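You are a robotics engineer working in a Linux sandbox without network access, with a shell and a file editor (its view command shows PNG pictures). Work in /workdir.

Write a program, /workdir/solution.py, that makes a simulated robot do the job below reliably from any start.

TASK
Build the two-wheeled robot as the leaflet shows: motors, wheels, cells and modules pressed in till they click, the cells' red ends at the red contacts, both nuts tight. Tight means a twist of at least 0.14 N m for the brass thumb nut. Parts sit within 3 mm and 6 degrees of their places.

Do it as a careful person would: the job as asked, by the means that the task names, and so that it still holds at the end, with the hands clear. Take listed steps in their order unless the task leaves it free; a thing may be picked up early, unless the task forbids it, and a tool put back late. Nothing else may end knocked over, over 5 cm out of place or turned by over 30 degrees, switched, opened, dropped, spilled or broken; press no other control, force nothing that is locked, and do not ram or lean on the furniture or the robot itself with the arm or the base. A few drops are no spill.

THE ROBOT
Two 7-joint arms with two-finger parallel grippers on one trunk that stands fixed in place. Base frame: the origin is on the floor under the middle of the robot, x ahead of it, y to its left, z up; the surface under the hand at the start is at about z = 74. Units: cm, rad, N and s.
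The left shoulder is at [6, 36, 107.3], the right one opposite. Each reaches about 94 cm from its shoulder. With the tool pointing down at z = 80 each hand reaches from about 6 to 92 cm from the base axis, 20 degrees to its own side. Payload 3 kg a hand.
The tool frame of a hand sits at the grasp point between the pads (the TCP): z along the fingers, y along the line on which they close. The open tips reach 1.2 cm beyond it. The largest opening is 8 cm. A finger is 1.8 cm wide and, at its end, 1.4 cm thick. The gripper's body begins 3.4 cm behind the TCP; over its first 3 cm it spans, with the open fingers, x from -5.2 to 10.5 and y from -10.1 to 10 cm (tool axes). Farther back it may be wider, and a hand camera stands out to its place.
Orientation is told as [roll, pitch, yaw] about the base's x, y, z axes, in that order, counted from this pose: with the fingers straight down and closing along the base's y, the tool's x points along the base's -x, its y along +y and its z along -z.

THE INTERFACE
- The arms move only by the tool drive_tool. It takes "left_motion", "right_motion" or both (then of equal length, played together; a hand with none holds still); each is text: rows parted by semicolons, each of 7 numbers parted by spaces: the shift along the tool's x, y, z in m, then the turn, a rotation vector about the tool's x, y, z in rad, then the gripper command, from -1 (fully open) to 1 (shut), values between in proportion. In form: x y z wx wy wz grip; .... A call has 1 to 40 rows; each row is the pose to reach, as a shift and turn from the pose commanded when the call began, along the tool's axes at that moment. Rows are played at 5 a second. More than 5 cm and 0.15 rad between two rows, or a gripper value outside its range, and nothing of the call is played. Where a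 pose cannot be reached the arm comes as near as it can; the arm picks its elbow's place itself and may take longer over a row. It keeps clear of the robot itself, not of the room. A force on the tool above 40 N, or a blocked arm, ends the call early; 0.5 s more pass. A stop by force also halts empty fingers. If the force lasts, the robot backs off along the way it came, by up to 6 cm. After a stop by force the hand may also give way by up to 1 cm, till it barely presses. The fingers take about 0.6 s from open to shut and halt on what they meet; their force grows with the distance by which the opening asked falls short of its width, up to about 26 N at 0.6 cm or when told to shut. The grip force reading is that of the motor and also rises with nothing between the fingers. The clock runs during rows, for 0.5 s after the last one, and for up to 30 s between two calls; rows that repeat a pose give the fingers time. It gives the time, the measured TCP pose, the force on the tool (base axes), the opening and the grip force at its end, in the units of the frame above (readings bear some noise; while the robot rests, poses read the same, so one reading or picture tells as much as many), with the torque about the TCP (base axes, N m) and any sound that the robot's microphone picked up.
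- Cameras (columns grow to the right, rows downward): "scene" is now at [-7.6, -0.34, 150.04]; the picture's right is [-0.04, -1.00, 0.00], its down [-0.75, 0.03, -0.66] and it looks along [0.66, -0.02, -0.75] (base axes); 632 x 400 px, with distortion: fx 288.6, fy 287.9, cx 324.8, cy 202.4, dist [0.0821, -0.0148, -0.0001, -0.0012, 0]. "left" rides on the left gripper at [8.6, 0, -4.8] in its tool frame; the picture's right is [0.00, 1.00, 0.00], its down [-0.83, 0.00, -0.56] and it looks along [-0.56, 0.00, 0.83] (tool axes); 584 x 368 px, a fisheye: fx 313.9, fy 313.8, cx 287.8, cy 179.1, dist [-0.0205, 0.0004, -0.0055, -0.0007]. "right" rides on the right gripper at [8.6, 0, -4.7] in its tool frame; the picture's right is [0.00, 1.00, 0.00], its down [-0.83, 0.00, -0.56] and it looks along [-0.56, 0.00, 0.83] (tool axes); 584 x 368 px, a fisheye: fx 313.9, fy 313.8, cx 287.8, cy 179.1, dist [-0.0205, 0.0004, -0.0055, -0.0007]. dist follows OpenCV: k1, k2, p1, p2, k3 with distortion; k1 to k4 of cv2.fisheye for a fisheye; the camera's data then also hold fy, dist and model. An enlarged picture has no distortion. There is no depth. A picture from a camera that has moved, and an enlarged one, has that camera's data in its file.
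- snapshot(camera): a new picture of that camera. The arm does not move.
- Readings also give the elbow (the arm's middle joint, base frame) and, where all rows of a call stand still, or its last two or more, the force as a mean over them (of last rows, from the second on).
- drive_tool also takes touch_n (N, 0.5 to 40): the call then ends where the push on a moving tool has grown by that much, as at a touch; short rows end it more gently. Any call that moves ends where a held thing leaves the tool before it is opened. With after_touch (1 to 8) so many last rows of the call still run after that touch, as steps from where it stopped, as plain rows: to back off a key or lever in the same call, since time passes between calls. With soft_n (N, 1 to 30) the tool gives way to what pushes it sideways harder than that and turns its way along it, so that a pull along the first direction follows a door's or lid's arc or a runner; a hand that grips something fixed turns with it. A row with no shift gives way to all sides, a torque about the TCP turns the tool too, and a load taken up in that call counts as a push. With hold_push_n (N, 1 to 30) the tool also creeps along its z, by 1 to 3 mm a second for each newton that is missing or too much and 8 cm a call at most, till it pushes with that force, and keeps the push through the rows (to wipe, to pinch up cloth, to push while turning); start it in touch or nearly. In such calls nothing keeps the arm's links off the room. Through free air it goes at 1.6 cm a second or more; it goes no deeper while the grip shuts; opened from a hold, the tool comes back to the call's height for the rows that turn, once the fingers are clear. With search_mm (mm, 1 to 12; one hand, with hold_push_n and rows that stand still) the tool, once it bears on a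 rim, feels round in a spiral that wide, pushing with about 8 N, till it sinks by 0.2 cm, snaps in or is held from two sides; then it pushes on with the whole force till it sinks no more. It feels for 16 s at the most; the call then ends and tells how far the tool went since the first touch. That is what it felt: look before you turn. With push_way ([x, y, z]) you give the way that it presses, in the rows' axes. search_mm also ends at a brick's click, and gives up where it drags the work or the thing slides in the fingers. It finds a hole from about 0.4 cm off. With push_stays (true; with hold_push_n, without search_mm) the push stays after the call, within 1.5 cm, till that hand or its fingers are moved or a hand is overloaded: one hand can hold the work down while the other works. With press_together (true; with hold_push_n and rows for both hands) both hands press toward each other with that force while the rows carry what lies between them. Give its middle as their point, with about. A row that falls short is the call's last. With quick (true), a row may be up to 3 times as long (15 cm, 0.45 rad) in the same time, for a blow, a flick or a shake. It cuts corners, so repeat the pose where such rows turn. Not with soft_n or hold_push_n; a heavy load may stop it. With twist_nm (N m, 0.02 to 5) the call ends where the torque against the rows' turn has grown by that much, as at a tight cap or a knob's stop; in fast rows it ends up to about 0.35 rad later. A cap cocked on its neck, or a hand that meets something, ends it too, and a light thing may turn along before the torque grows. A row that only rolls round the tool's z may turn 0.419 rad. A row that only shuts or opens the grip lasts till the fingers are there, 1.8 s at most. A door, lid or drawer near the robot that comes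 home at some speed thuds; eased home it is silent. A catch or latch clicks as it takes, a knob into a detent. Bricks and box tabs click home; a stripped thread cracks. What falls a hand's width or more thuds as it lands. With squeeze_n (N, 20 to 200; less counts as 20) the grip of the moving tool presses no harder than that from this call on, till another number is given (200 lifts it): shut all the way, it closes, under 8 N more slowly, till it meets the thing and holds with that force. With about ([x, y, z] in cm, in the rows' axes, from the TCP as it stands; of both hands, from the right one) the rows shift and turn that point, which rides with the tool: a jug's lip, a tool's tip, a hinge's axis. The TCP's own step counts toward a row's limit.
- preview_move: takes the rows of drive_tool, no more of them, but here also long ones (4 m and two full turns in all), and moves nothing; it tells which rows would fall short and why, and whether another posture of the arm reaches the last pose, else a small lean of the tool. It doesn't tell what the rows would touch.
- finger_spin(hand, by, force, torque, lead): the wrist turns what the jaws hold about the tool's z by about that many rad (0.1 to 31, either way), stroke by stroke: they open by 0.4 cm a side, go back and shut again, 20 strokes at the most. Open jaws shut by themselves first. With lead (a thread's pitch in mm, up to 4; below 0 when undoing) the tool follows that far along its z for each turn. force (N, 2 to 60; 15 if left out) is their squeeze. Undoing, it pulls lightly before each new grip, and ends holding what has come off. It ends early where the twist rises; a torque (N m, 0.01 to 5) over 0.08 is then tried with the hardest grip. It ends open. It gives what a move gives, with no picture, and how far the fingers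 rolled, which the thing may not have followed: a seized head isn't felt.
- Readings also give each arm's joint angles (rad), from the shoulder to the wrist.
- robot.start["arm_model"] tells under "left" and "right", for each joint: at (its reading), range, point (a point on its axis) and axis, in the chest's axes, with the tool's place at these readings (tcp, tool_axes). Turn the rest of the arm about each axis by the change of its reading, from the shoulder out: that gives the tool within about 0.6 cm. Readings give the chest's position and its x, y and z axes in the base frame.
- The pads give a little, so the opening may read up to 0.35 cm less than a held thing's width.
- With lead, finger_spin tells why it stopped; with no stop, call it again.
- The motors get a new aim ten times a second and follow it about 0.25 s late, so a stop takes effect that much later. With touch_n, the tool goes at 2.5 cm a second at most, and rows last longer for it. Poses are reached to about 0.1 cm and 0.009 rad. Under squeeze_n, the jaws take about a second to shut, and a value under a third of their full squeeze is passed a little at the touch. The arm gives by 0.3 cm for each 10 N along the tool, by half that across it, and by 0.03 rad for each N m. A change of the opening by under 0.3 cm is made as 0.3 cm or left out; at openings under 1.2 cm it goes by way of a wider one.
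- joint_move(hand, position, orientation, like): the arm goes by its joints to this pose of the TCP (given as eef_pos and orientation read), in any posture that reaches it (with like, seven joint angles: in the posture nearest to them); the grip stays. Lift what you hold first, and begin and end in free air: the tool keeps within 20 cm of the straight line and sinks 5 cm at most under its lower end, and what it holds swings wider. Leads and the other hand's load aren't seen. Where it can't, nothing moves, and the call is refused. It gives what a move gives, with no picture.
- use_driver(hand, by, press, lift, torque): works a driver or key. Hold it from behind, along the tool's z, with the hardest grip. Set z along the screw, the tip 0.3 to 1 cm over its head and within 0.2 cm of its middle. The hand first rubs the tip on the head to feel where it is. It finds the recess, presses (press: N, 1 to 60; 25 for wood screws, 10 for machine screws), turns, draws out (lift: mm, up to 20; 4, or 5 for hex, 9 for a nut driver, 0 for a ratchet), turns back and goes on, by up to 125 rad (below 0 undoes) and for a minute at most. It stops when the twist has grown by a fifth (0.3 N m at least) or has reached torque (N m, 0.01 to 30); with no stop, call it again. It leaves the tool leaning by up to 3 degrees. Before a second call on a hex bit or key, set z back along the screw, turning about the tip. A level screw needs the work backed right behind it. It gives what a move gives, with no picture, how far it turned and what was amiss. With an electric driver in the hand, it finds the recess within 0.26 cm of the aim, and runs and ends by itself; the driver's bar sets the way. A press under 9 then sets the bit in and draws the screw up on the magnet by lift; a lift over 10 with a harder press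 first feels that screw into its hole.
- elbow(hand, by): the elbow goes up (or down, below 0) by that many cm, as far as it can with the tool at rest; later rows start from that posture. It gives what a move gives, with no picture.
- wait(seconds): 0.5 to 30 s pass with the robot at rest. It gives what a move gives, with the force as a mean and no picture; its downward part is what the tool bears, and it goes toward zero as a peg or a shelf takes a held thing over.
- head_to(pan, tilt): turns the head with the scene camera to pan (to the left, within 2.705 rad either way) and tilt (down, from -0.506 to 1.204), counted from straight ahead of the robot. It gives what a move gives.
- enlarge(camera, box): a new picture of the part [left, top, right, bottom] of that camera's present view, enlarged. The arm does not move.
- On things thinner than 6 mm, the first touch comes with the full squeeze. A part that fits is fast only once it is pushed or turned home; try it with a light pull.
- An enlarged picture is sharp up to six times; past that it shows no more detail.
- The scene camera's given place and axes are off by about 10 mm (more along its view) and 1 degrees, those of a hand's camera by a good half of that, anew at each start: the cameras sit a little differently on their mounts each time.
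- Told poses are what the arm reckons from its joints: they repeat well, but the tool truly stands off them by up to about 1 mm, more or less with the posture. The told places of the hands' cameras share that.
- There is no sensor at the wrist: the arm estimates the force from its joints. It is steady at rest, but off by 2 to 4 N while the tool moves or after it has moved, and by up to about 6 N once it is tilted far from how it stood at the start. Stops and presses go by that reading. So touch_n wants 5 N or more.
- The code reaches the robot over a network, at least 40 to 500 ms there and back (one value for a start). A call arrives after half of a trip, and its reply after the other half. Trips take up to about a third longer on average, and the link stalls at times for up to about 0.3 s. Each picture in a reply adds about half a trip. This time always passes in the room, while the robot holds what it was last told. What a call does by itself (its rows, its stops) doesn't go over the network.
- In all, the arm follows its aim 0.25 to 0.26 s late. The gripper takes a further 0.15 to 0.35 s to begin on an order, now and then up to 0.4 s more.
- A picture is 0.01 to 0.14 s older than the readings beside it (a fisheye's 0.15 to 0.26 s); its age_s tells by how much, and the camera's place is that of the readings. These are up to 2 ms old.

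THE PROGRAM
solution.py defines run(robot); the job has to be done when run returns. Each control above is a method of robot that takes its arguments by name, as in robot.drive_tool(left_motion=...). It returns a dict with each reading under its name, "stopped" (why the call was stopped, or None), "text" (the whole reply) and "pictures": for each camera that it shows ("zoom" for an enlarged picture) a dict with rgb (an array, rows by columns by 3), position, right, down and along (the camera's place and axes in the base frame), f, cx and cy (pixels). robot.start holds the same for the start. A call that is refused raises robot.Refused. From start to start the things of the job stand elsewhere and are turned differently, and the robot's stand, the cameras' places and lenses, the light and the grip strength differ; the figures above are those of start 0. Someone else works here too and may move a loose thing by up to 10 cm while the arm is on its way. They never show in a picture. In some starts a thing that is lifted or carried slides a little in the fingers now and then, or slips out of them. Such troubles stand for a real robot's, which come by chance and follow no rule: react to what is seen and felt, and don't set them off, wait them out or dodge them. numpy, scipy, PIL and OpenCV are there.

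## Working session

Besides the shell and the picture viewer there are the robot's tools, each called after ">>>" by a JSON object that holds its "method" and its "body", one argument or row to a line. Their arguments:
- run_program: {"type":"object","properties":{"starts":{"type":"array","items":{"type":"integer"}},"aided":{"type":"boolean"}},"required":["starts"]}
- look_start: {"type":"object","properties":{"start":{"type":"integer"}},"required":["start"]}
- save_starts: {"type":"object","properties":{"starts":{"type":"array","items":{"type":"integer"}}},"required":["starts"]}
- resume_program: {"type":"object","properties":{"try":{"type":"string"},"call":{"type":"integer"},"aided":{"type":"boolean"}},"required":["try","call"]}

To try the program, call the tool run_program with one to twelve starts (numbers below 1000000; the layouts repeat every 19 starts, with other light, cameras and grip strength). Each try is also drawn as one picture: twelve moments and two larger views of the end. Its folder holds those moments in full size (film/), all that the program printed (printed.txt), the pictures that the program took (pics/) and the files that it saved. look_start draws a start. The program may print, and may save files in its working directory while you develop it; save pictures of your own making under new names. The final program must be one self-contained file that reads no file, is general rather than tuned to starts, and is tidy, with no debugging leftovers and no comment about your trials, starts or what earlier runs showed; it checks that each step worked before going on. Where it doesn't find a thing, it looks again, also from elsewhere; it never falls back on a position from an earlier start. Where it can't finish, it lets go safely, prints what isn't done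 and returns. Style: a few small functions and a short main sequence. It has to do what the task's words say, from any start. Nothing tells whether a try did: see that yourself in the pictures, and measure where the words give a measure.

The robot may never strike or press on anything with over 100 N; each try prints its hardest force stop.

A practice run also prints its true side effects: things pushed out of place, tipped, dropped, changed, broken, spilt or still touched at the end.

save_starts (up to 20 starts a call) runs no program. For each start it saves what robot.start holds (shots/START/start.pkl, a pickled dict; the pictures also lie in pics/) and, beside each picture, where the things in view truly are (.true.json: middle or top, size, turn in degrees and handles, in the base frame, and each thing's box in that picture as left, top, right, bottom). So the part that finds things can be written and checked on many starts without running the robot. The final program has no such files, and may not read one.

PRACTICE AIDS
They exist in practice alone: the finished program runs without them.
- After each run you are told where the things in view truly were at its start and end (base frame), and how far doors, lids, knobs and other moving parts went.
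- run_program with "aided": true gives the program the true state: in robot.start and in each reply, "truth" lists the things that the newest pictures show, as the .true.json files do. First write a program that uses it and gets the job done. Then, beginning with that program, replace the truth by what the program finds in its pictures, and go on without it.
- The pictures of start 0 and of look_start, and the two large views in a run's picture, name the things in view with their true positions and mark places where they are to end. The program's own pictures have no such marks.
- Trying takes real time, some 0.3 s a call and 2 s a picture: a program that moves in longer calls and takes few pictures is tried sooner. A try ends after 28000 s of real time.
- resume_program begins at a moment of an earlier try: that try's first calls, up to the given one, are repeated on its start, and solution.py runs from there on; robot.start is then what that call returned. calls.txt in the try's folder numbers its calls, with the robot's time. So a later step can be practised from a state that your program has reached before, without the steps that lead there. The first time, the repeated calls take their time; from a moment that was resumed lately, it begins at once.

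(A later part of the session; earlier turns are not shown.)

```bash
cd /workdir; cat src/i_steps.py
```

```text
# ---------------------------------------------------------------- measuring from close by

def sight(bench, arm, part):
    """Measure a loose part anew."""
    evidence = evidence_in(bench, arm, arm.look(part.middle, part.shape.radius + 1.5), part.kind, but=part)
    rough = evidence.best(part.shape, spun(part.kind, part.pose, range(-30, 31, 10)), 1.0, 11, 30)[0]
    found = max((recognise(evidence, part.kind, T, around(bench, arm, part), maybe_askew=True) for T in (rough, part.pose)), key=merit)
    if found.seen < 0.4:
        raise Trouble("it is not where it was")
    part.pose = found.pose


def measure(bench, arm, part, expected, *other_guesses):
    """From one picture: the fit of a part near its expected pose, and how far the work under it is displaced."""
    decks = [(p.shape, p.pose) for p in bench.parts if p.kind == "deck" and p.placed]
    base, at = (decks or [(CHASSIS, HERE)])[0]
    view, others = arm.look(carry(expected, part.shape.middle), max(part.shape.radius + 1.5, 4.5)), around(bench, arm, part, base)

    def fitted(guess, slack, reach):
        return fit(part.shape, guess, [view], slack, reach, others + [(base, at)], arm.pose[:3, :3], 600)
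    found = surest(fitted(expected, (0.05, 0.05, 0.04, 0.002, 0.002, 0.003), 0.2),
                   *(fitted(guess, (0.3, 0.1, 0.3, 0.02, 0.1, 0.02), 0.5) for guess in (expected, *other_guesses)))
    work = fit(base, at, [view], (0.15, 0.15, 0.1, 0.003, 0.003, 0.01), 0.25, others + [(part.shape, found.pose)])
    return found, work.pose @ inv(at)


def measure_hold(bench, arm):
    """Learn how the load sits in the fingers, where it may have slid. Returns how far the work is displaced."""
    slid = [shifted(arm.pose @ pose(turn=(0, tilt, 0)) @ inv(arm.hold), -sunk * UP) for sunk, tilt in product((0, 0.7, 1.4), (0, -0.3, 0.3))]
    found, shift = measure(bench, arm, arm.load, *slid)
    if found.seen < 0.25 or arm.width < 0.5:
        raise Trouble("it is not seen in the fingers")
    arm.hold = inv(found.pose) @ arm.pose
    return shift


def apart(A, B, distance, angle):
    miss = offset(A, B)
    return np.linalg.norm(miss[:3]) > distance or np.linalg.norm(miss[3:]) > angle


# ---------------------------------------------------------------- taking and putting down

def take(bench, plan):
    """Grip and lift the planned part. False if a close look has made the plan out of date."""
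    arm, part, planned = plan.arm, plan.part, plan.part.pose
    arm.opening = min(8, plan.grasp.width + 2 * plan.gap)
    travel(bench, arm, shifted(plan.pick, 5.5 * UP))
    sight(bench, arm, part)
    if apart(planned, part.pose, 0.4, 0.06):
        return False
    pick = part.pose @ inv(planned) @ plan.pick
    arm.move(shifted(pick, 2.5 * UP))
    if not arm.move(pick, 0.5, touch_n=10) and not arm.near(pick, 0.3):
        raise Trouble("the fingers met something")
    arm.settle(pick, 0.08)
    hold = plan.grasp.pose @ inv(pick) @ arm.pose
    if not -0.4 < arm.grip(0) - plan.grasp.width < 0.25 + (plan.gap > 1):
        raise Trouble("it was not gripped as meant")
    arm.load, arm.hold = part, hold
    if not arm.move(shifted(pick, 2.5 * UP), 0.6):
        raise Trouble("it did not come up")
    return True


def bring(bench, arm, place, short):
    """Carry the load to a little short of a place, and make sure that the hand still finds room there."""
    hold = arm.hold
    travel(bench, arm, shifted(place @ hold, short))
    measure_hold(bench, arm)
    if apart(hold, arm.hold, 0.3, 0.08):
        if not hand_choices(bench.relief(but=arm.load), place[None], Grasp(arm.hold, arm.width, 0), (0.25,), 0):
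            raise Trouble("it has slid too far in the fingers")


def let_go(arm):
    if arm.load:
        arm.lose_load()
    arm.grip(arm.width + 0.6)
    arm.move(shifted(arm.pose, 3 * UP), 0.75)


def set_down(bench, arm, place):
    """Lower the load until it rests at about this pose."""
    part = arm.load
    bring(bench, arm, place, 2 * UP)
    arm.move(shifted(place @ arm.hold, 0.8 * UP))
    arm.move(shifted(place @ arm.hold, -0.1 * UP), 0.2, touch_n=6)
    let_go(arm)
    part.pose = place


def release(bench):
    """Free the working hand: what it still holds is laid on a free spot, or failing that lowered where it is."""
    arm = bench.working
    if arm and arm.load:
        part = arm.load
        place = shifted(part.pose, free_spot(bench, part) - part.middle)
        try:
            return set_down(bench, arm, shifted(place, UP * (TABLE - carry(place, part.shape.points)[:, 2].min())))
        except Trouble:
            with suppress(Trouble):
                arm.move(at_height(arm.pose, TABLE + 2), 0.5, touch_n=6)
    if arm:
        let_go(arm)


# ---------------------------------------------------------------- mounting

def line_up(bench, arm, goal):
    """Hold the load just outside its seat. Returns the hand's pose for the seated part."""
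    kind, shift = arm.load.kind, HERE
    ahead = -way_in(kind, goal) * (ENTRY.get(kind, 0.7) + 0.45)
    hover, let_go_at = shifted(goal, ahead), shifted(goal, UP * LET_GO.get(kind, 0))
    bring(bench, arm, let_go_at, hover[:3, 3] - let_go_at[:3, 3] + 1.5 * UP)
    if not arm.move(hover @ arm.hold, 0.5, touch_n=10):
        raise Trouble("something is in its way")
    for _ in range(4):
        arm.settle(shift @ hover @ arm.hold, 0.06)
        shift = measure_hold(bench, arm)
        if not apart(arm.pose @ inv(arm.hold), shift @ hover, 0.2, 0.03):
            arm.settle(shift @ hover @ arm.hold)
            return shift @ goal @ arm.hold
    raise Trouble("it could not be lined up")


def short_of(arm, end, way):
    return offset(arm.pose, end)[:3] @ way


def slide_in(arm, end, way, beyond):
    """Go along the way until the part bears; where it meets a rim early, feel for the hole."""
    arm.move(shifted(end, beyond * way), 0.2, touch_n=8)
    if short_of(arm, end, way) > 0.4:
        arm.drive([arm.pose] * 10, hold_push_n=10, search_mm=3, push_way=(way @ arm.pose[:3, :3]).tolist())
        arm.move(shifted(end, beyond * way + np.cross(way, np.cross(offset(end, arm.pose)[:3], way))), 0.2, touch_n=6)
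    if short_of(arm, end, way) > 0.4 and not arm.clicked:
        arm.move(shifted(arm.pose, -1.2 * way), 0.4)
        raise Trouble("it does not go in")


def push(arm, way, force):
    """Press along the way, unless a click has been heard. The aim is slanted to undo the arm's sideways give."""
    outward = unit(arm.outward(arm.pose) * (1, 1, 0))
    aim = way + 0.4 * (outward @ way * UP + UP @ way * outward)
    if not arm.clicked:
        arm.move(shifted(arm.pose, (0.8 + force / 20) * aim), 0.15, touch_n=force)


def press(bench, part, goal):
    """Press a part home with the shut fingertips of either hand."""
    way, relief = way_in(part.kind, goal), bench.relief(but=part)
    tips = [Grasp(hand_pose(PRESS_AT[part.kind], yaw), 0.0, 0) for yaw in np.radians((90, 270) if part.kind == "wheel" else range(0, 360, 90))]
    choices = sorted((c for tip in tips for c in hand_choices(relief, goal[None], tip, (0,), 0.1)), key=lambda choice: choice[0])
    for arm in sorted(bench.arms, key=lambda arm: arm is not bench.working):
        choice = best_reached(arm, choices)
        if choice:
            arm.opening = 0
            travel(bench, arm, shifted(choice[1], 3.5 * UP - way))
            if not arm.move(shifted(choice[1], -way), 0.5, touch_n=10):
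                raise Trouble("the fingers met something")
            arm.settle(shifted(choice[1], -way))
            arm.move(shifted(choice[1], 0.4 * way), 0.25, touch_n=8)
            for force in (22, 34):
                push(arm, way, force)
            arm.move(shifted(choice[1], -way), 0.5)
            arm.opening = 4
            arm.move(shifted(arm.pose, 3 * UP), rest=3)
            return
    raise Trouble("no hand finds room to press it home")


def bears_twist(arm):
    """Turn the nut on with the hardest grip till the fingers slip, and let go. Whether it bore more than counts as tight."""
    start = arm.pose @ pose(turn=(0, 0, min(0, arm.roll_left() - 0.9)))
    turns = [start @ pose(turn=(0, 0, angle)) for angle in np.arange(0.04, 0.7, 0.04)]
    arm.settle(start, 0.1)
    arm.grip(0)
    bore = not arm.drive(turns[:12], twist_nm=TIGHT + 0.04)
    arm.move(turns[-1])
    arm.grip(arm.width + 0.9)
    arm.move(start)
    return bore


def screw_on(arm, end):
    """Run a nut down its stud and tighten it."""
    arm.move(end, 0.15, touch_n=6)
    height = short_of(arm, end, -UP)
    NOTE("nut height", height)
    if abs(height - 0.6) > 0.3:
        arm.move(shifted(arm.pose, 1.2 * UP), 0.4)
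        raise Trouble("it does not meet the thread")
    arm.load = None
    for _ in range(8):
        arm.reply = arm.robot.finger_spin(hand=arm.side, by=14 if height > 0.05 else 5, force=15, torque=0.18, lead=0.7)
        height -= 0.1 * arm.reply["fingers rolled"] / (2 * np.pi)
        seated, arm.opening = arm.reply["stopped"] or height < -0.05, arm.width
        arm.settle(pose(end[:3, 3] + (max(height, 0) + 0.1) * UP, arm.pose[:3, :3]), 0.06)
        if seated and height < 0.2:
            bore = [bears_twist(arm) for _ in range(3)]
            NOTE("twist", bore, height)
            if sum(bore) >= 2:
                return
    raise Halt("a nut does not get tight")


def insert(bench, plan, goal):
    """Bring the held part into its seat and let go of it."""
    arm, kind, seat = plan.arm, plan.part.kind, shifted(plan.put, -UP * LET_GO.get(plan.part.kind, 0))
    end, way = line_up(bench, arm, seat), way_in(kind, seat)
    if kind == "nut":
        screw_on(arm, end)
    elif kind in ("cell", "spacer", "deck"):
        slide_in(arm, shifted(end, UP * LET_GO.get(kind, 0)), way, 0.0)
    else:
        slide_in(arm, end, way, 0.4)
        NOTE("short", short_of(arm, end, way))
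        push(arm, way, 22)
    let_go(arm)
    plan.part.pose = goal


def height_in_seat(bench, part, goal, yaws=(None, 0.9, -0.9)):
    """How far a part stands out of its seat; infinite if it is not in it. A view that says no is checked from elsewhere."""
    way, middle = way_in(part.kind, goal), carry(goal, part.shape.middle)
    arms = sorted(bench.arms, key=lambda arm: arm is not bench.working)
    for yaw in yaws:
        arm = bench.working if yaw is None else face(bench, arms, middle, yaw, -0.1, 18)
        if arm:
            found, shift = measure(bench, arm, part, goal, shifted(goal, -0.5 * way))
            height = offset(found.pose, shift @ goal)[:3] @ way
            NOTE("check", part.kind, offset(shift @ goal, found.pose) * (1, 1, 1, 57, 57, 57), round(found.seen, 2), bench.clicked)
            if found.seen > 0.33 and height < 0.9 and not apart(shifted(found.pose, height * way), shift @ goal, 0.25, 0.1 + 0.2 * abs(height)):
                return height
    return np.inf


def secure(bench, part, goal):
    """Whether a part sits in its place; one that has to click and has not yet is pressed home."""
    if part.kind not in PRESS_AT:
        return height_in_seat(bench, part, goal) < 0.25
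    for _ in range(2):
        if not bench.clicked and height_in_seat(bench, part, goal) < 0.9:
            press(bench, part, goal)
    return bench.clicked


# ---------------------------------------------------------------- the job

def attempt(bench, plan, goal):
    """Carry out a plan. Whether its part now sits at the goal."""
    if not take(bench, plan):
        return False
    if not plan.direct:
        set_down(bench, plan.arm, plan.put)
        if uprightness(plan.part.kind, -plan.put[2, :3]) < 0.999:
            find_again(bench, plan.part)
        return False
    insert(bench, plan, goal)
    if not secure(bench, plan.part, goal):
        raise (Halt if plan.part.kind == "nut" else Trouble)("it does not sit in its place")
    return True


def recover(bench, plan, kind, goal):
    """Free the hand and find the plan's part again, or all loose parts if things keep going wrong. Whether it is at its goal after all."""
    release(bench)
    part = plan.part if plan and plan.part in bench.parts else None
    if part and plan.direct and np.linalg.norm(part.middle - carry(goal, part.shape.middle)) < 6:
        if sum(height_in_seat(bench, part, goal, (yaw,)) < 0.9 for yaw in (0.9, 0, -0.9)) > 1 and secure(bench, part, goal):
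            return True
    if part and (bench.failures["left"] + bench.failures["right"]) % 3:
        find_again(bench, part)
    else:
        review(bench, kind)
    return False


def do_step(bench, kind, goal):
    """Get one part to its place, starting afresh whenever something goes wrong."""
    bench.begin_step()
    plan, troubled = None, False
    for _ in range(20):
        try:
            if troubled and recover(bench, plan, kind, goal):
                break
            plan, troubled = plan_for(bench, kind, goal), False
            if plan is None:
                raise Trouble("no hand finds room to take it" if bench.loose(kind) else "it is not found")
            PLANNED(bench, plan)
            if attempt(bench, plan, goal):
                break
        except Trouble as trouble:
            print(f"{kind}: {trouble}")
            bench.failures.update((plan.arm.side, id(plan.grasp)) if plan else ())
            troubled = True
    else:
        raise Halt(f"the {kind} could not be mounted")
    plan.part.pose, plan.part.placed = goal, True


def run(robot):
    bench, remaining = Bench(robot), list(STEPS)
    try:
        survey(bench)
        while remaining:
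            do_step(bench, *remaining[0])
            remaining.pop(0)
    except (Halt, Trouble, robot.Refused) as trouble:
        print(f"Stopped: {trouble}. Not done: {', '.join(kind for kind, _ in remaining)}.")
        with suppress(Trouble, robot.Refused):
            release(bench)
    if bench.working:
        with suppress(Trouble, robot.Refused):
            park(bench, bench.working)
```

```bash
cd /workdir; cat src/h_survey.py src/g_find.py
```

```text
# ---------------------------------------------------------------- getting to know the bench

TABLE_HEIGHT = 74.0
FRONT = np.array((-15.0, 0.0))
CALIBRATION_VIEWS = ((0.9, -0.3, 24), (0, -0.45, 26), (0, 0.4, 20), (-0.9, 0.3, 21), (-1.7, -0.15, 24))
FIRST_SWEEP = ((7, 11), (7, 33), (-20, 33), (-20, 11), (-20, -11), (-20, -33), (7, -33), (7, -11))
SECOND_SWEEP = tuple(product((-5, 15, -28), (0, 22, -22, 44, -44)))


def patch(xs, ys):
    return np.stack(np.meshgrid(xs, ys, [TABLE]), -1).reshape(-1, 3)


def colour_of(view, points):
    pixels = view.project(points)
    return np.median(view.colours(pixels[view.shows(pixels)][None])[0], 0)


def yawed(at, most, count):
    return [pose(at, (0, 0, yaw)) for yaw in np.linspace(-most, most, count)]


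def face(bench, arms, point, yaw, pitch, distance):
    """Bring the first of the arms that can do it to look at a point from about this direction. Returns that arm, or None."""
    for less, arm in product((0, 0.15, 0.3, 0.5), arms):
        T = viewpoint(arm, point, arm.sign * yaw, pitch - less, distance)
        if arm.strain(shifted(T, 2 * arm.outward(T))) < np.inf:
            arm.opening = 8
            try:
                travel(bench, arm, T)
                return arm
            except Trouble:
                park(bench, arm)
    return None


def look_from(bench, arms, point, radius, *direction):
    arm = face(bench, arms, point, *direction)
    return arm and arm.look(point, radius)


def locate_chassis(bench):
    """Roughly where the chassis stands, from the head's camera; both arms take that as their frame."""
    for pan in (0.0, 0.3, -0.3):
        bench.robot.head_to(pan=pan, tilt=0.85)
        picture = bench.robot.enlarge(camera="scene", box=[166, 105, 466, 295])["pictures"]["zoom"]
        ahead = np.array(picture["along"])
        frame = pose(picture["position"] + ahead * (TABLE_HEIGHT - TABLE - picture["position"][2]) / ahead[2])
        view = View(picture, inv(frame) @ camera_pose(picture), 1.0)
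        view.rgb /= colour_of(view, patch(np.arange(-25, -10), np.arange(-30, 30)))
        T, score = Evidence(view).best(WORKPLACE, yawed(ORIGIN, 0.15, 3), 25, 51, 70)
        NOTE("chassis", (frame @ T)[:3, 3], yaw_of(T), score)
        if score > 120:
            for arm in bench.arms:
                arm.frame = frame @ T
            return
    raise Trouble("the chassis was not found")


def calibrate(bench, arm):
    """Learn from views of the chassis how the camera sits, its colour cast and where this arm has the chassis."""
    beside, slack = patch(np.arange(-11, 13), (-10, -8.5, -7, 7, 8.5, 10)), (1, 1, 1, 0.02, 0.02, 0.03)
    sights, tones = [], []
    view = look_from(bench, [arm], ORIGIN, 16, 0, 0, 32)
    if view:
        tone = colour_of(view, beside) / PAINT["mat"]
        view.rgb, arm.white = view.rgb / tone.astype(np.float32), arm.white * tone
        T = fit(CHASSIS, Evidence(view).best(WORKPLACE, yawed(ORIGIN, 0.15, 7), 6, 25, 120)[0], [view], slack, 1.0)[0]
        arm.frame = arm.frame @ pose((*T[:2, 3], 0), (0, 0, yaw_of(T)))
    for direction in CALIBRATION_VIEWS:
        view = look_from(bench, [arm], ORIGIN, 11, *direction)
        if view:
            rough = Evidence(view).best(CHASSIS, [HERE], 1.5, 13, 100)[0]
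            T, seen, _, firmness = fit(CHASSIS, fit(CHASSIS, rough, [view], slack, 0.8)[0], [view], slack, 0.2)
            if seen > 0.5:
                sights.append((view.T, inv(view.T) @ T, firmness))
                tones.append(colour_of(view, beside) / PAINT["mat"])
    if len(sights) < 3:
        raise Trouble(f"the {arm.side} camera does not show the chassis")
    arm.mount, T, miss = solve_mount(sights)
    arm.frame, arm.white = arm.frame @ T, arm.white * np.median(tones, 0)
    NOTE("mount", len(sights), arm.mount[:3, 3], arm.frame[:3, 3], round(miss, 2))


def leaflet_in(view):
    rough = Evidence(view).best(LEAFLET, yawed((19.5, 0, 0), 0.12, 9), (5, 15), 31, 130)[0]
    return fit(LEAFLET, rough, [view], (1, 1, 0.02, 0.002, 0.002, 0.03), 0.8)[:2]


def locate_leaflet(bench):
    for yaw in (0, -0.3):
        view = look_from(bench, bench.arms, (20, 0, 0), 36, yaw, -0.1, 44)
        T, seen = leaflet_in(view) if view else (None, 0)
        NOTE("leaflet", T[:2, 3], np.degrees(yaw_of(T)), seen)
        if seen > 0.35:
            bench.leaflet = T
            return
    raise Trouble("the leaflet was not found")


def evidence_in(bench, arm, view, kind, but=None):
    """What a view shows of a kind, or of any, besides the work, the fingers, the scenery and the other loose parts."""
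    loose = [(part.shape, part.pose) for part in bench.parts if not part.placed and part is not but]
    evidence = Evidence(view, bench.things(but), pale=kind == "spacer")
    evidence.leave_out(fingers(arm), *bench.scenery(), *loose)
    return evidence


def arms_for(bench, point):
    """The arms that need not reach far across for a point, the handier one first."""
    arms = [arm for arm in bench.arms if arm.sign * (arm.frame[1, 3] + point[1]) > -22]
    return sorted(arms, key=lambda arm: -arm.sign * point[1] - 10 * (arm is bench.working))


def inspect(bench, kind, point):
    """Look at a point from close by and from three sides. The sighting of a part of this kind there, or None."""
    evidences = []
    for yaw in (0, -1.2, 0.9):
        view = look_from(bench, arms_for(bench, point), point, SHAPES[kind].radius + 3.5, yaw, 0.1, 20)
        if view:
            evidences.append(evidence_in(bench, bench.working, view, kind))
    return evidences and fallen(evidences, kind, point, bench.things())


def overlook(bench, kind, spot, yaw, pitch):
    """The evidence in a wide view of a spot of the bench, or None."""
    view = look_from(bench, arms_for(bench, spot), (*spot, TABLE), 16, yaw, pitch, 34)
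    return view and evidence_in(bench, bench.working, view, kind)


def take_stock(bench):
    """Look over the bench for the missing parts that lie the way they are laid out; closer at those only glimpsed."""
    glimpses = []
    for spot in FIRST_SWEEP:
        evidence = bench.missing() and overlook(bench, None, spot, 0, 0.2)
        for found, whole in laid_out(evidence, bench.missing(), around(bench, bench.working, None)) if evidence else ():
            (bench.add if whole else glimpses.append)(found)
    for found in sorted(glimpses, key=merit, reverse=True):
        if found.kind in bench.missing() and bench.vacant(middle_of(found)):
            bench.add(inspect(bench, found.kind, middle_of(found)))


def hunt(bench, kind, near):
    """Look for the missing parts of a kind, however they lie: round a point first, then farther and farther off."""
    lookouts, tried = [(spot, 0, 0.2) for spot in FIRST_SWEEP] + [(spot, -0.6, 0) for spot in SECOND_SWEEP], []
    lookouts.sort(key=lambda lookout: np.linalg.norm(lookout[0] - near[:2]))
    for lookout in [(near[:2], 0, 0.2), (near[:2], -0.8, 0)] + lookouts:
        evidence = kind in bench.missing() and overlook(bench, kind, *lookout)
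        for suspect in islice(suspects(evidence, [kind], bench.things(), None), 2) if evidence else ():
            point = middle_of(suspect)
            evidence.leave_out((SHAPES[kind], suspect.pose))
            if kind in bench.missing() and all(np.linalg.norm(point - other) > 1.5 for other in tried):
                tried.append(point)
                bench.add(inspect(bench, kind, point))


def find_again(bench, part):
    bench.parts.remove(part)
    hunt(bench, part.kind, part.middle)


def review(bench, kind):
    """Find all loose parts anew. Others than this kind that do not show are taken to lie where they were."""
    known = [part for part in bench.parts if not part.placed]
    bench.parts = [part for part in bench.parts if part.placed]
    take_stock(bench)
    for part in known:
        if part.kind != kind and bench.vacant(part.middle):
            bench.add(part)
    hunt(bench, kind, next((part.middle for part in known if part.kind == kind), FRONT))


def survey(bench):
    for arm in bench.arms:
        arm.frame = pose((66, 0, TABLE_HEIGHT - TABLE))
        park(bench, arm)
    locate_chassis(bench)
    for arm in reversed(bench.arms):
        calibrate(bench, arm)
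    locate_leaflet(bench)
    take_stock(bench)
    for kind in bench.missing():
        hunt(bench, kind, FRONT)
# ---------------------------------------------------------------- finding things

def evenly_lit(tints, scale):
    """Tints with the slow changes of brightness taken out, as the bare table and mat show them."""
    misses = tints[..., None, :] - TINTS[GROUNDS]
    nearest = np.linalg.norm(misses[..., 1:], axis=-1).argmin(-1)
    miss, light = np.take_along_axis(misses, nearest[..., None, None], -2)[..., 0, :], 0
    for spread in (0.3, 0.12):
        weight = np.exp(-0.5 * (((miss[..., 1:] / 0.04) ** 2).sum(-1) + ((miss[..., 0] - light) / spread) ** 2))
        light = cv2.GaussianBlur(weight * miss[..., 0], (0, 0), 1.5 * scale) / (cv2.GaussianBlur(weight, (0, 0), 1.5 * scale) + 0.02)
    return tints - light[..., None] * np.float32((1, 0, 0))


def sharp_edges(rgb, scale):
    """From 0 to 1: how near each pixel is to an edge that is crisper than a shadow's."""
    fine, coarse = (cv2.GaussianBlur(np.log(rgb + 0.15), (0, 0), blur) for blur in (0.7, 1.6))
    return cv2.GaussianBlur(np.tanh((np.abs(fine - coarse).mean(-1) / 0.02) ** 2), (0, 0), 0.08 * scale)


class Evidence:
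    """For each pixel of a view, at half its size: how much better each paint explains it than the table and the known things do.

    A pale thing looks like the table or like a shadow on it, so for that the edges count too, and shadows less.
    """

    def __init__(self, view, things=(), pale=False):
        self.view, self.scale = view, view.f / 2 / (view.eye[2] - TABLE)
        rgb = cv2.resize(view.rgb, None, fx=0.5, fy=0.5, interpolation=cv2.INTER_AREA)
        tints = evenly_lit(tint(rgb), self.scale)
        self.maps = np.array([likeness(tints, paint) for paint in range(len(PAINTS))])
        light, *colour = np.moveaxis((tints[..., None, :] - TINTS[GROUNDS]) / (0.1, 0.045, 0.045), -1, 0)
        shade = np.where(light < 0, np.minimum(light ** 2, 0.5 + light ** 2 / 25 if pale else 3 + light ** 2 / 9), light ** 2)
        usual, painted = np.exp(-0.5 * (shade + np.square(colour).sum(0))).max(-1), self.painted(things)
        for paint in np.unique(painted[painted != UNKNOWN]):
            usual = np.maximum(usual, self.maps[paint] * self.widened(painted == paint))
        self.maps = np.log((self.maps + 0.05) / (usual + 0.05)).astype(np.float32)
        self.edges = (sharp_edges(rgb, self.scale) - 0.3) * ~self.widened(painted != UNKNOWN) * pale
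        self.open = np.pad(np.ones(np.subtract(usual.shape, 2), bool), 1)
        self.leave_out()

    def painted(self, things):
        """The paint that the things give each pixel."""
        image = np.full(self.maps.shape[1:], UNKNOWN, np.int16)
        solids = [(PAINTS.index(paint), carry(T, points)) for shape, T in things for paint, points in shape.solids]
        for paint, points in sorted(solids, key=lambda solid: solid[1][:, 2].max()):
            pixels = np.clip(self.view.project(points) / 2, -3000, 3000)
            cv2.fillConvexPoly(image, cv2.convexHull(pixels.round().astype(np.int32)), paint)
        return image

    def widened(self, mask):
        return cv2.dilate(mask.astype(np.uint8), np.ones((int(0.6 * self.scale) | 1,) * 2, np.uint8)) > 0

    def leave_out(self, *things):
        self.open &= ~self.widened(self.painted(things) != UNKNOWN)
        self.maps *= self.open
        self.edges *= self.open

    def cells(self, points):
        pixels = (self.view.project(points) / 2 + 0.25).astype(int)
        return np.clip(pixels[..., 1], 0, self.open.shape[0] - 1), np.clip(pixels[..., 0], 0, self.open.shape[1] - 1)

    def scores(self, shape, T, shifts, count):
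        """The evidence, in square centimetres, for the shape at T moved by each of the shifts."""
        view, middle = self.view, carry(T, shape.middle)
        line = np.linspace(-1, 1, count) * shape.radius
        ahead = unit(middle - view.eye)
        across = unit(np.cross(ahead, view.T[:3, 1]))
        rays = unit(middle - view.eye + line[:, None, None] * across + line[:, None] * np.cross(ahead, across)).reshape(-1, 3)
        depth, paint = shape.cast(T, view.eye, rays)
        hit, step = paint != UNKNOWN, line[1] - line[0]
        rows, columns = self.cells(view.eye + rays[hit] * depth[hit, None] + shifts[:, None])
        scores = self.maps[paint[hit], rows, columns].sum(-1) * step ** 2
        border = np.any([paint != np.roll(paint, away) for away in (1, -1, count, -count)], 0)[hit]
        return scores + 1.7 * self.edges[rows[:, border], columns[:, border]].sum(-1) * step

    def best(self, shape, poses, reach, steps, count):
        """The likeliest of the poses, each moved up to the reach over the table, and its evidence."""
        shifts = np.array(list(product(*(np.linspace(-far, far, steps) for far in np.broadcast_to(reach, 2)), [0])))
        scores = np.array([self.scores(shape, T, shifts, count) for T in poses])
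        which, where = np.unravel_index(scores.argmax(), scores.shape)
        return shifted(poses[which], shifts[where]), scores.max()

    def strength(self, shape, blur):
        """How much the shape's paints and edges stand out, blurred by this share of its size."""
        both = self.maps[np.unique(shape.paint)].max(0).clip(0) + self.edges.clip(0)
        return cv2.GaussianBlur(both, (0, 0), blur * shape.radius * self.scale)

    def spots(self, shape, things):
        """Shifts from the table's origin to where the shape's paints stand out, on the table or on one of the things."""
        strength, size, eye = self.strength(shape, 0.25), int(2 * shape.radius * self.scale) | 1, self.view.eye
        peaks = np.argwhere((strength == cv2.dilate(strength, np.ones((size, size), np.uint8))) & (strength > 0.4))
        rays = self.view.rays(peaks[np.argsort(-strength[tuple(peaks.T)])[:6], ::-1] * 2)
        for ray, depth in zip(rays, cast(things, eye, rays)[0]):
            for level in {TABLE, max(TABLE, eye[2] + depth * ray[2])}:
                x, y, _ = eye + ray * (level + 1.3 - eye[2]) / ray[2]
                if -38 < x < 28 and abs(y) < 52:
                    yield x, y, level - TABLE


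def bedded(kind, T):
    """T at the height of the holder that is made for this kind, if it lies over that."""
    for holder, spot, reach, height in BEDS:
        if holder == kind and np.abs(T[:2, 3] - spot).max() < reach:
            return at_height(T, TABLE + height)
    return T


Sighting = namedtuple("Sighting", "score seen kind pose")


def merit(sighting):
    return sighting.score * sighting.seen


def middle_of(sighting):
    return carry(sighting.pose, SHAPES[sighting.kind].middle)


def sunk(sighting, others, depth):
    """Whether a sighting reaches this deep into the table or into the other things."""
    shape = SHAPES[sighting.kind]
    points = carry(sighting.pose, np.r_[shape.points, [shape.middle + (0.5, 0, 0)]])
    return points[:, 2].min() < TABLE - depth or any(other.holds(carry(inv(T), points), -depth) for other, T in others)


def plausible(sighting, others):
    return sighting.score > 0.2 * SHAPES[sighting.kind].radius ** 2 and not sunk(sighting, others, 0.45)


def overturned(T, pivot):
    """T turned by half a turn about each of its axes through a point."""
    return [T @ pose(pivot, np.pi * axis) @ pose(-pivot) for axis in np.eye(3)]


def recognise(evidence, kind, rough, others, maybe_askew):
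    """Refine a rough pose of a resting part, trying the other turns that look alike as well."""
    shape, askew = SHAPES[kind], (0.5, 0.5, 0.5, 0.15, 0.15, 0.15)
    flat = (0.5, 0.5, 0.03, 0.003, 0.003, 0.1 if len(spun(kind, rough)) > 1 else 0.001)
    slacks = [askew] if kind == "deck" else [flat, askew] if maybe_askew else [flat]

    def refined(T):
        T, seen, *_ = surest(*(fit(shape, T, [evidence.view], slack, 0.2 + 0.13 * shape.radius, others, count=500) for slack in slacks))
        return Sighting(evidence.best(shape, [T], 0.05, 3, 60)[1], seen, kind, T)
    found = [refined(bedded(kind, rough))]
    if found[0].seen > 0.25:
        turns = [evidence.best(shape, [T], 0.12, 3, 44) for T in spun(kind, found[0].pose)]
        scores = np.array([score for _, score in turns])
        peaks = (scores > np.roll(scores, 1)) & (scores >= np.roll(scores, -1)) & (scores > 0.8 * scores[0])
        found += [refined(turns[k][0]) for k in np.argsort(-scores) if peaks[k] and k][:3]
    if "motor" in kind and maybe_askew and abs(rough[2, 2]) > 0.9:
        found.append(refined(overturned(found[0].pose, shape.middle * (1, 0, 1))[0]))
    ALTERNATIVES(found)
    best = max(found, key=merit)
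    if kind == "wheel":
        return best._replace(pose=evidence.best(shape, [best.pose, best.pose @ pose(turn=(0, 0, np.pi))], 0, 1, 150)[0])
    return best


def suspects(evidence, kinds, supports, ways):
    """Rough sightings of the kinds in so many of their ways to lie, best first. What is left out meanwhile is passed over."""
    rough = []
    for kind in kinds:
        shape = SHAPES[kind]
        for spot, T in product(evidence.spots(shape, supports), restings(kind)[:ways]):
            found, score = evidence.best(shape, spun(kind, shifted(T, spot)), 0.7 * shape.radius, 15, 18)
            rough.append(Sighting(score, 0, kind, found))
    for sighting in sorted(rough, key=lambda sighting: -sighting.score):
        shape = SHAPES[sighting.kind]
        if evidence.best(shape, [sighting.pose], 0, 1, 18)[1] > max(0.6 * sighting.score, 0.3 * shape.radius ** 2):
            yield sighting


def laid_out(evidence, kinds, others):
    """The parts of the given kinds that a view shows lying the way they are laid out, and whether it shows them whole."""
    for _, _, kind, T in suspects(evidence, kinds, (), 1):
        shape, found = SHAPES[kind], recognise(evidence, kind, T, others, maybe_askew=False)
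        whole = evidence.open[evidence.cells(carry(found.pose, shape.wires))].mean()
        LOG(found, whole)
        if found.seen > 0.45 and plausible(found, others):
            evidence.leave_out((shape, found.pose))
            yield found, whole > 0.85


def lattice(reach, steps=3):
    return np.array(list(product(np.linspace(-reach, reach, steps), repeat=3)))


def attitudes(kind):
    """Poses of a part with all sorts of sides downward, those that it can rest on first."""
    axis = 2 if kind == "buzzer" else ROUND_ABOUT.get(kind)
    downs = [unit(way) for way in lattice(1) if way.any()]
    if axis:
        downs = [np.roll((np.cos(angle), np.sin(angle), 0), axis) for angle in np.radians(range(20, 180, 28))]
    return restings(kind) + [lying(kind, down) for down in downs]


def fallen(evidences, kind, near, others):
    """From views of several sides: the sighting of a part near a point that may lie any way round, or None."""
    shape, views = SHAPES[kind], [evidence.view for evidence in evidences]

    def rated(T, shifts, count):
        T = shifted(T, UP * max(0, TABLE - carry(T, shape.points)[:, 2].min() - shifts[:, 2].min() - 0.15))
        scores = np.mean([evidence.scores(shape, T, shifts, count) for evidence in evidences], 0)
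        return Sighting(scores.max(), 0, kind, shifted(T, shifts[scores.argmax()]))

    def likeliest(poses, shifts, count, most):
        ranked = sorted((rated(T, shifts, count) for T in poses), key=lambda found: -found.score)
        return list(islice((found.pose for found in ranked if not sunk(found, others, 0.85)), most))

    def refined(T):
        for reach in (0.3 + 0.13 * shape.radius, 0.3):
            T, seen, *_ = fit(shape, T, views, (0.5, 0.5, 0.5, 0.3, 0.3, 0.3), reach, others, count=300)
        return rated(T, lattice(0, 1), 50)._replace(seen=seen, pose=T)
    points = near + lattice(shape.radius + 2.5, 41)
    points = points[points[:, 2] > TABLE + 0.5]
    centre = points[np.argmax(sum(np.sqrt(evidence.strength(shape, 0.4))[evidence.cells(points)] for evidence in evidences))]
    on_table = [S for T in restings(kind) for S in spun(kind, shifted(T, centre * (1, 1, 0)))]
    anywhere = [S for T in attitudes(kind) for S in spun(kind, shifted(T, centre - carry(T, shape.middle)))]
    turns, near_by = [pose(shape.middle, turn) @ pose(-shape.middle) for turn in lattice(0.2)], lattice(0.09 * shape.radius)
    tipped = [S for T in likeliest(anywhere, 2 * near_by, 18, 12) for S in likeliest(T @ turns, near_by, 24, 1)]
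    found = [refined(T) for T in likeliest(on_table, lattice(1.6, 17)[8::17], 18, 4) + likeliest(tipped, near_by / 2, 24, 7)]
    for pivot in (shape.solids[0][1].mean(0), shape.middle * (1, 0, 1)) if found else ():
        found += [refined(T) for T in overturned(max(found, key=merit).pose, pivot)]
    best = max((sighting for sighting in found if plausible(sighting, others)), key=merit, default=None)
    LOG(best or max(found, key=merit, default=None), -1)
    return best if best and best.seen > 0.44 else None


def viewpoint(arm, point, yaw, pitch, distance):
    """The hand pose whose camera looks at a point from this far."""
    T = hand_pose(ORIGIN, yaw, pitch)
    camera = T @ arm.camera
    return shifted(T, point - distance * camera[:3, 2] - camera[:3, 3])
```

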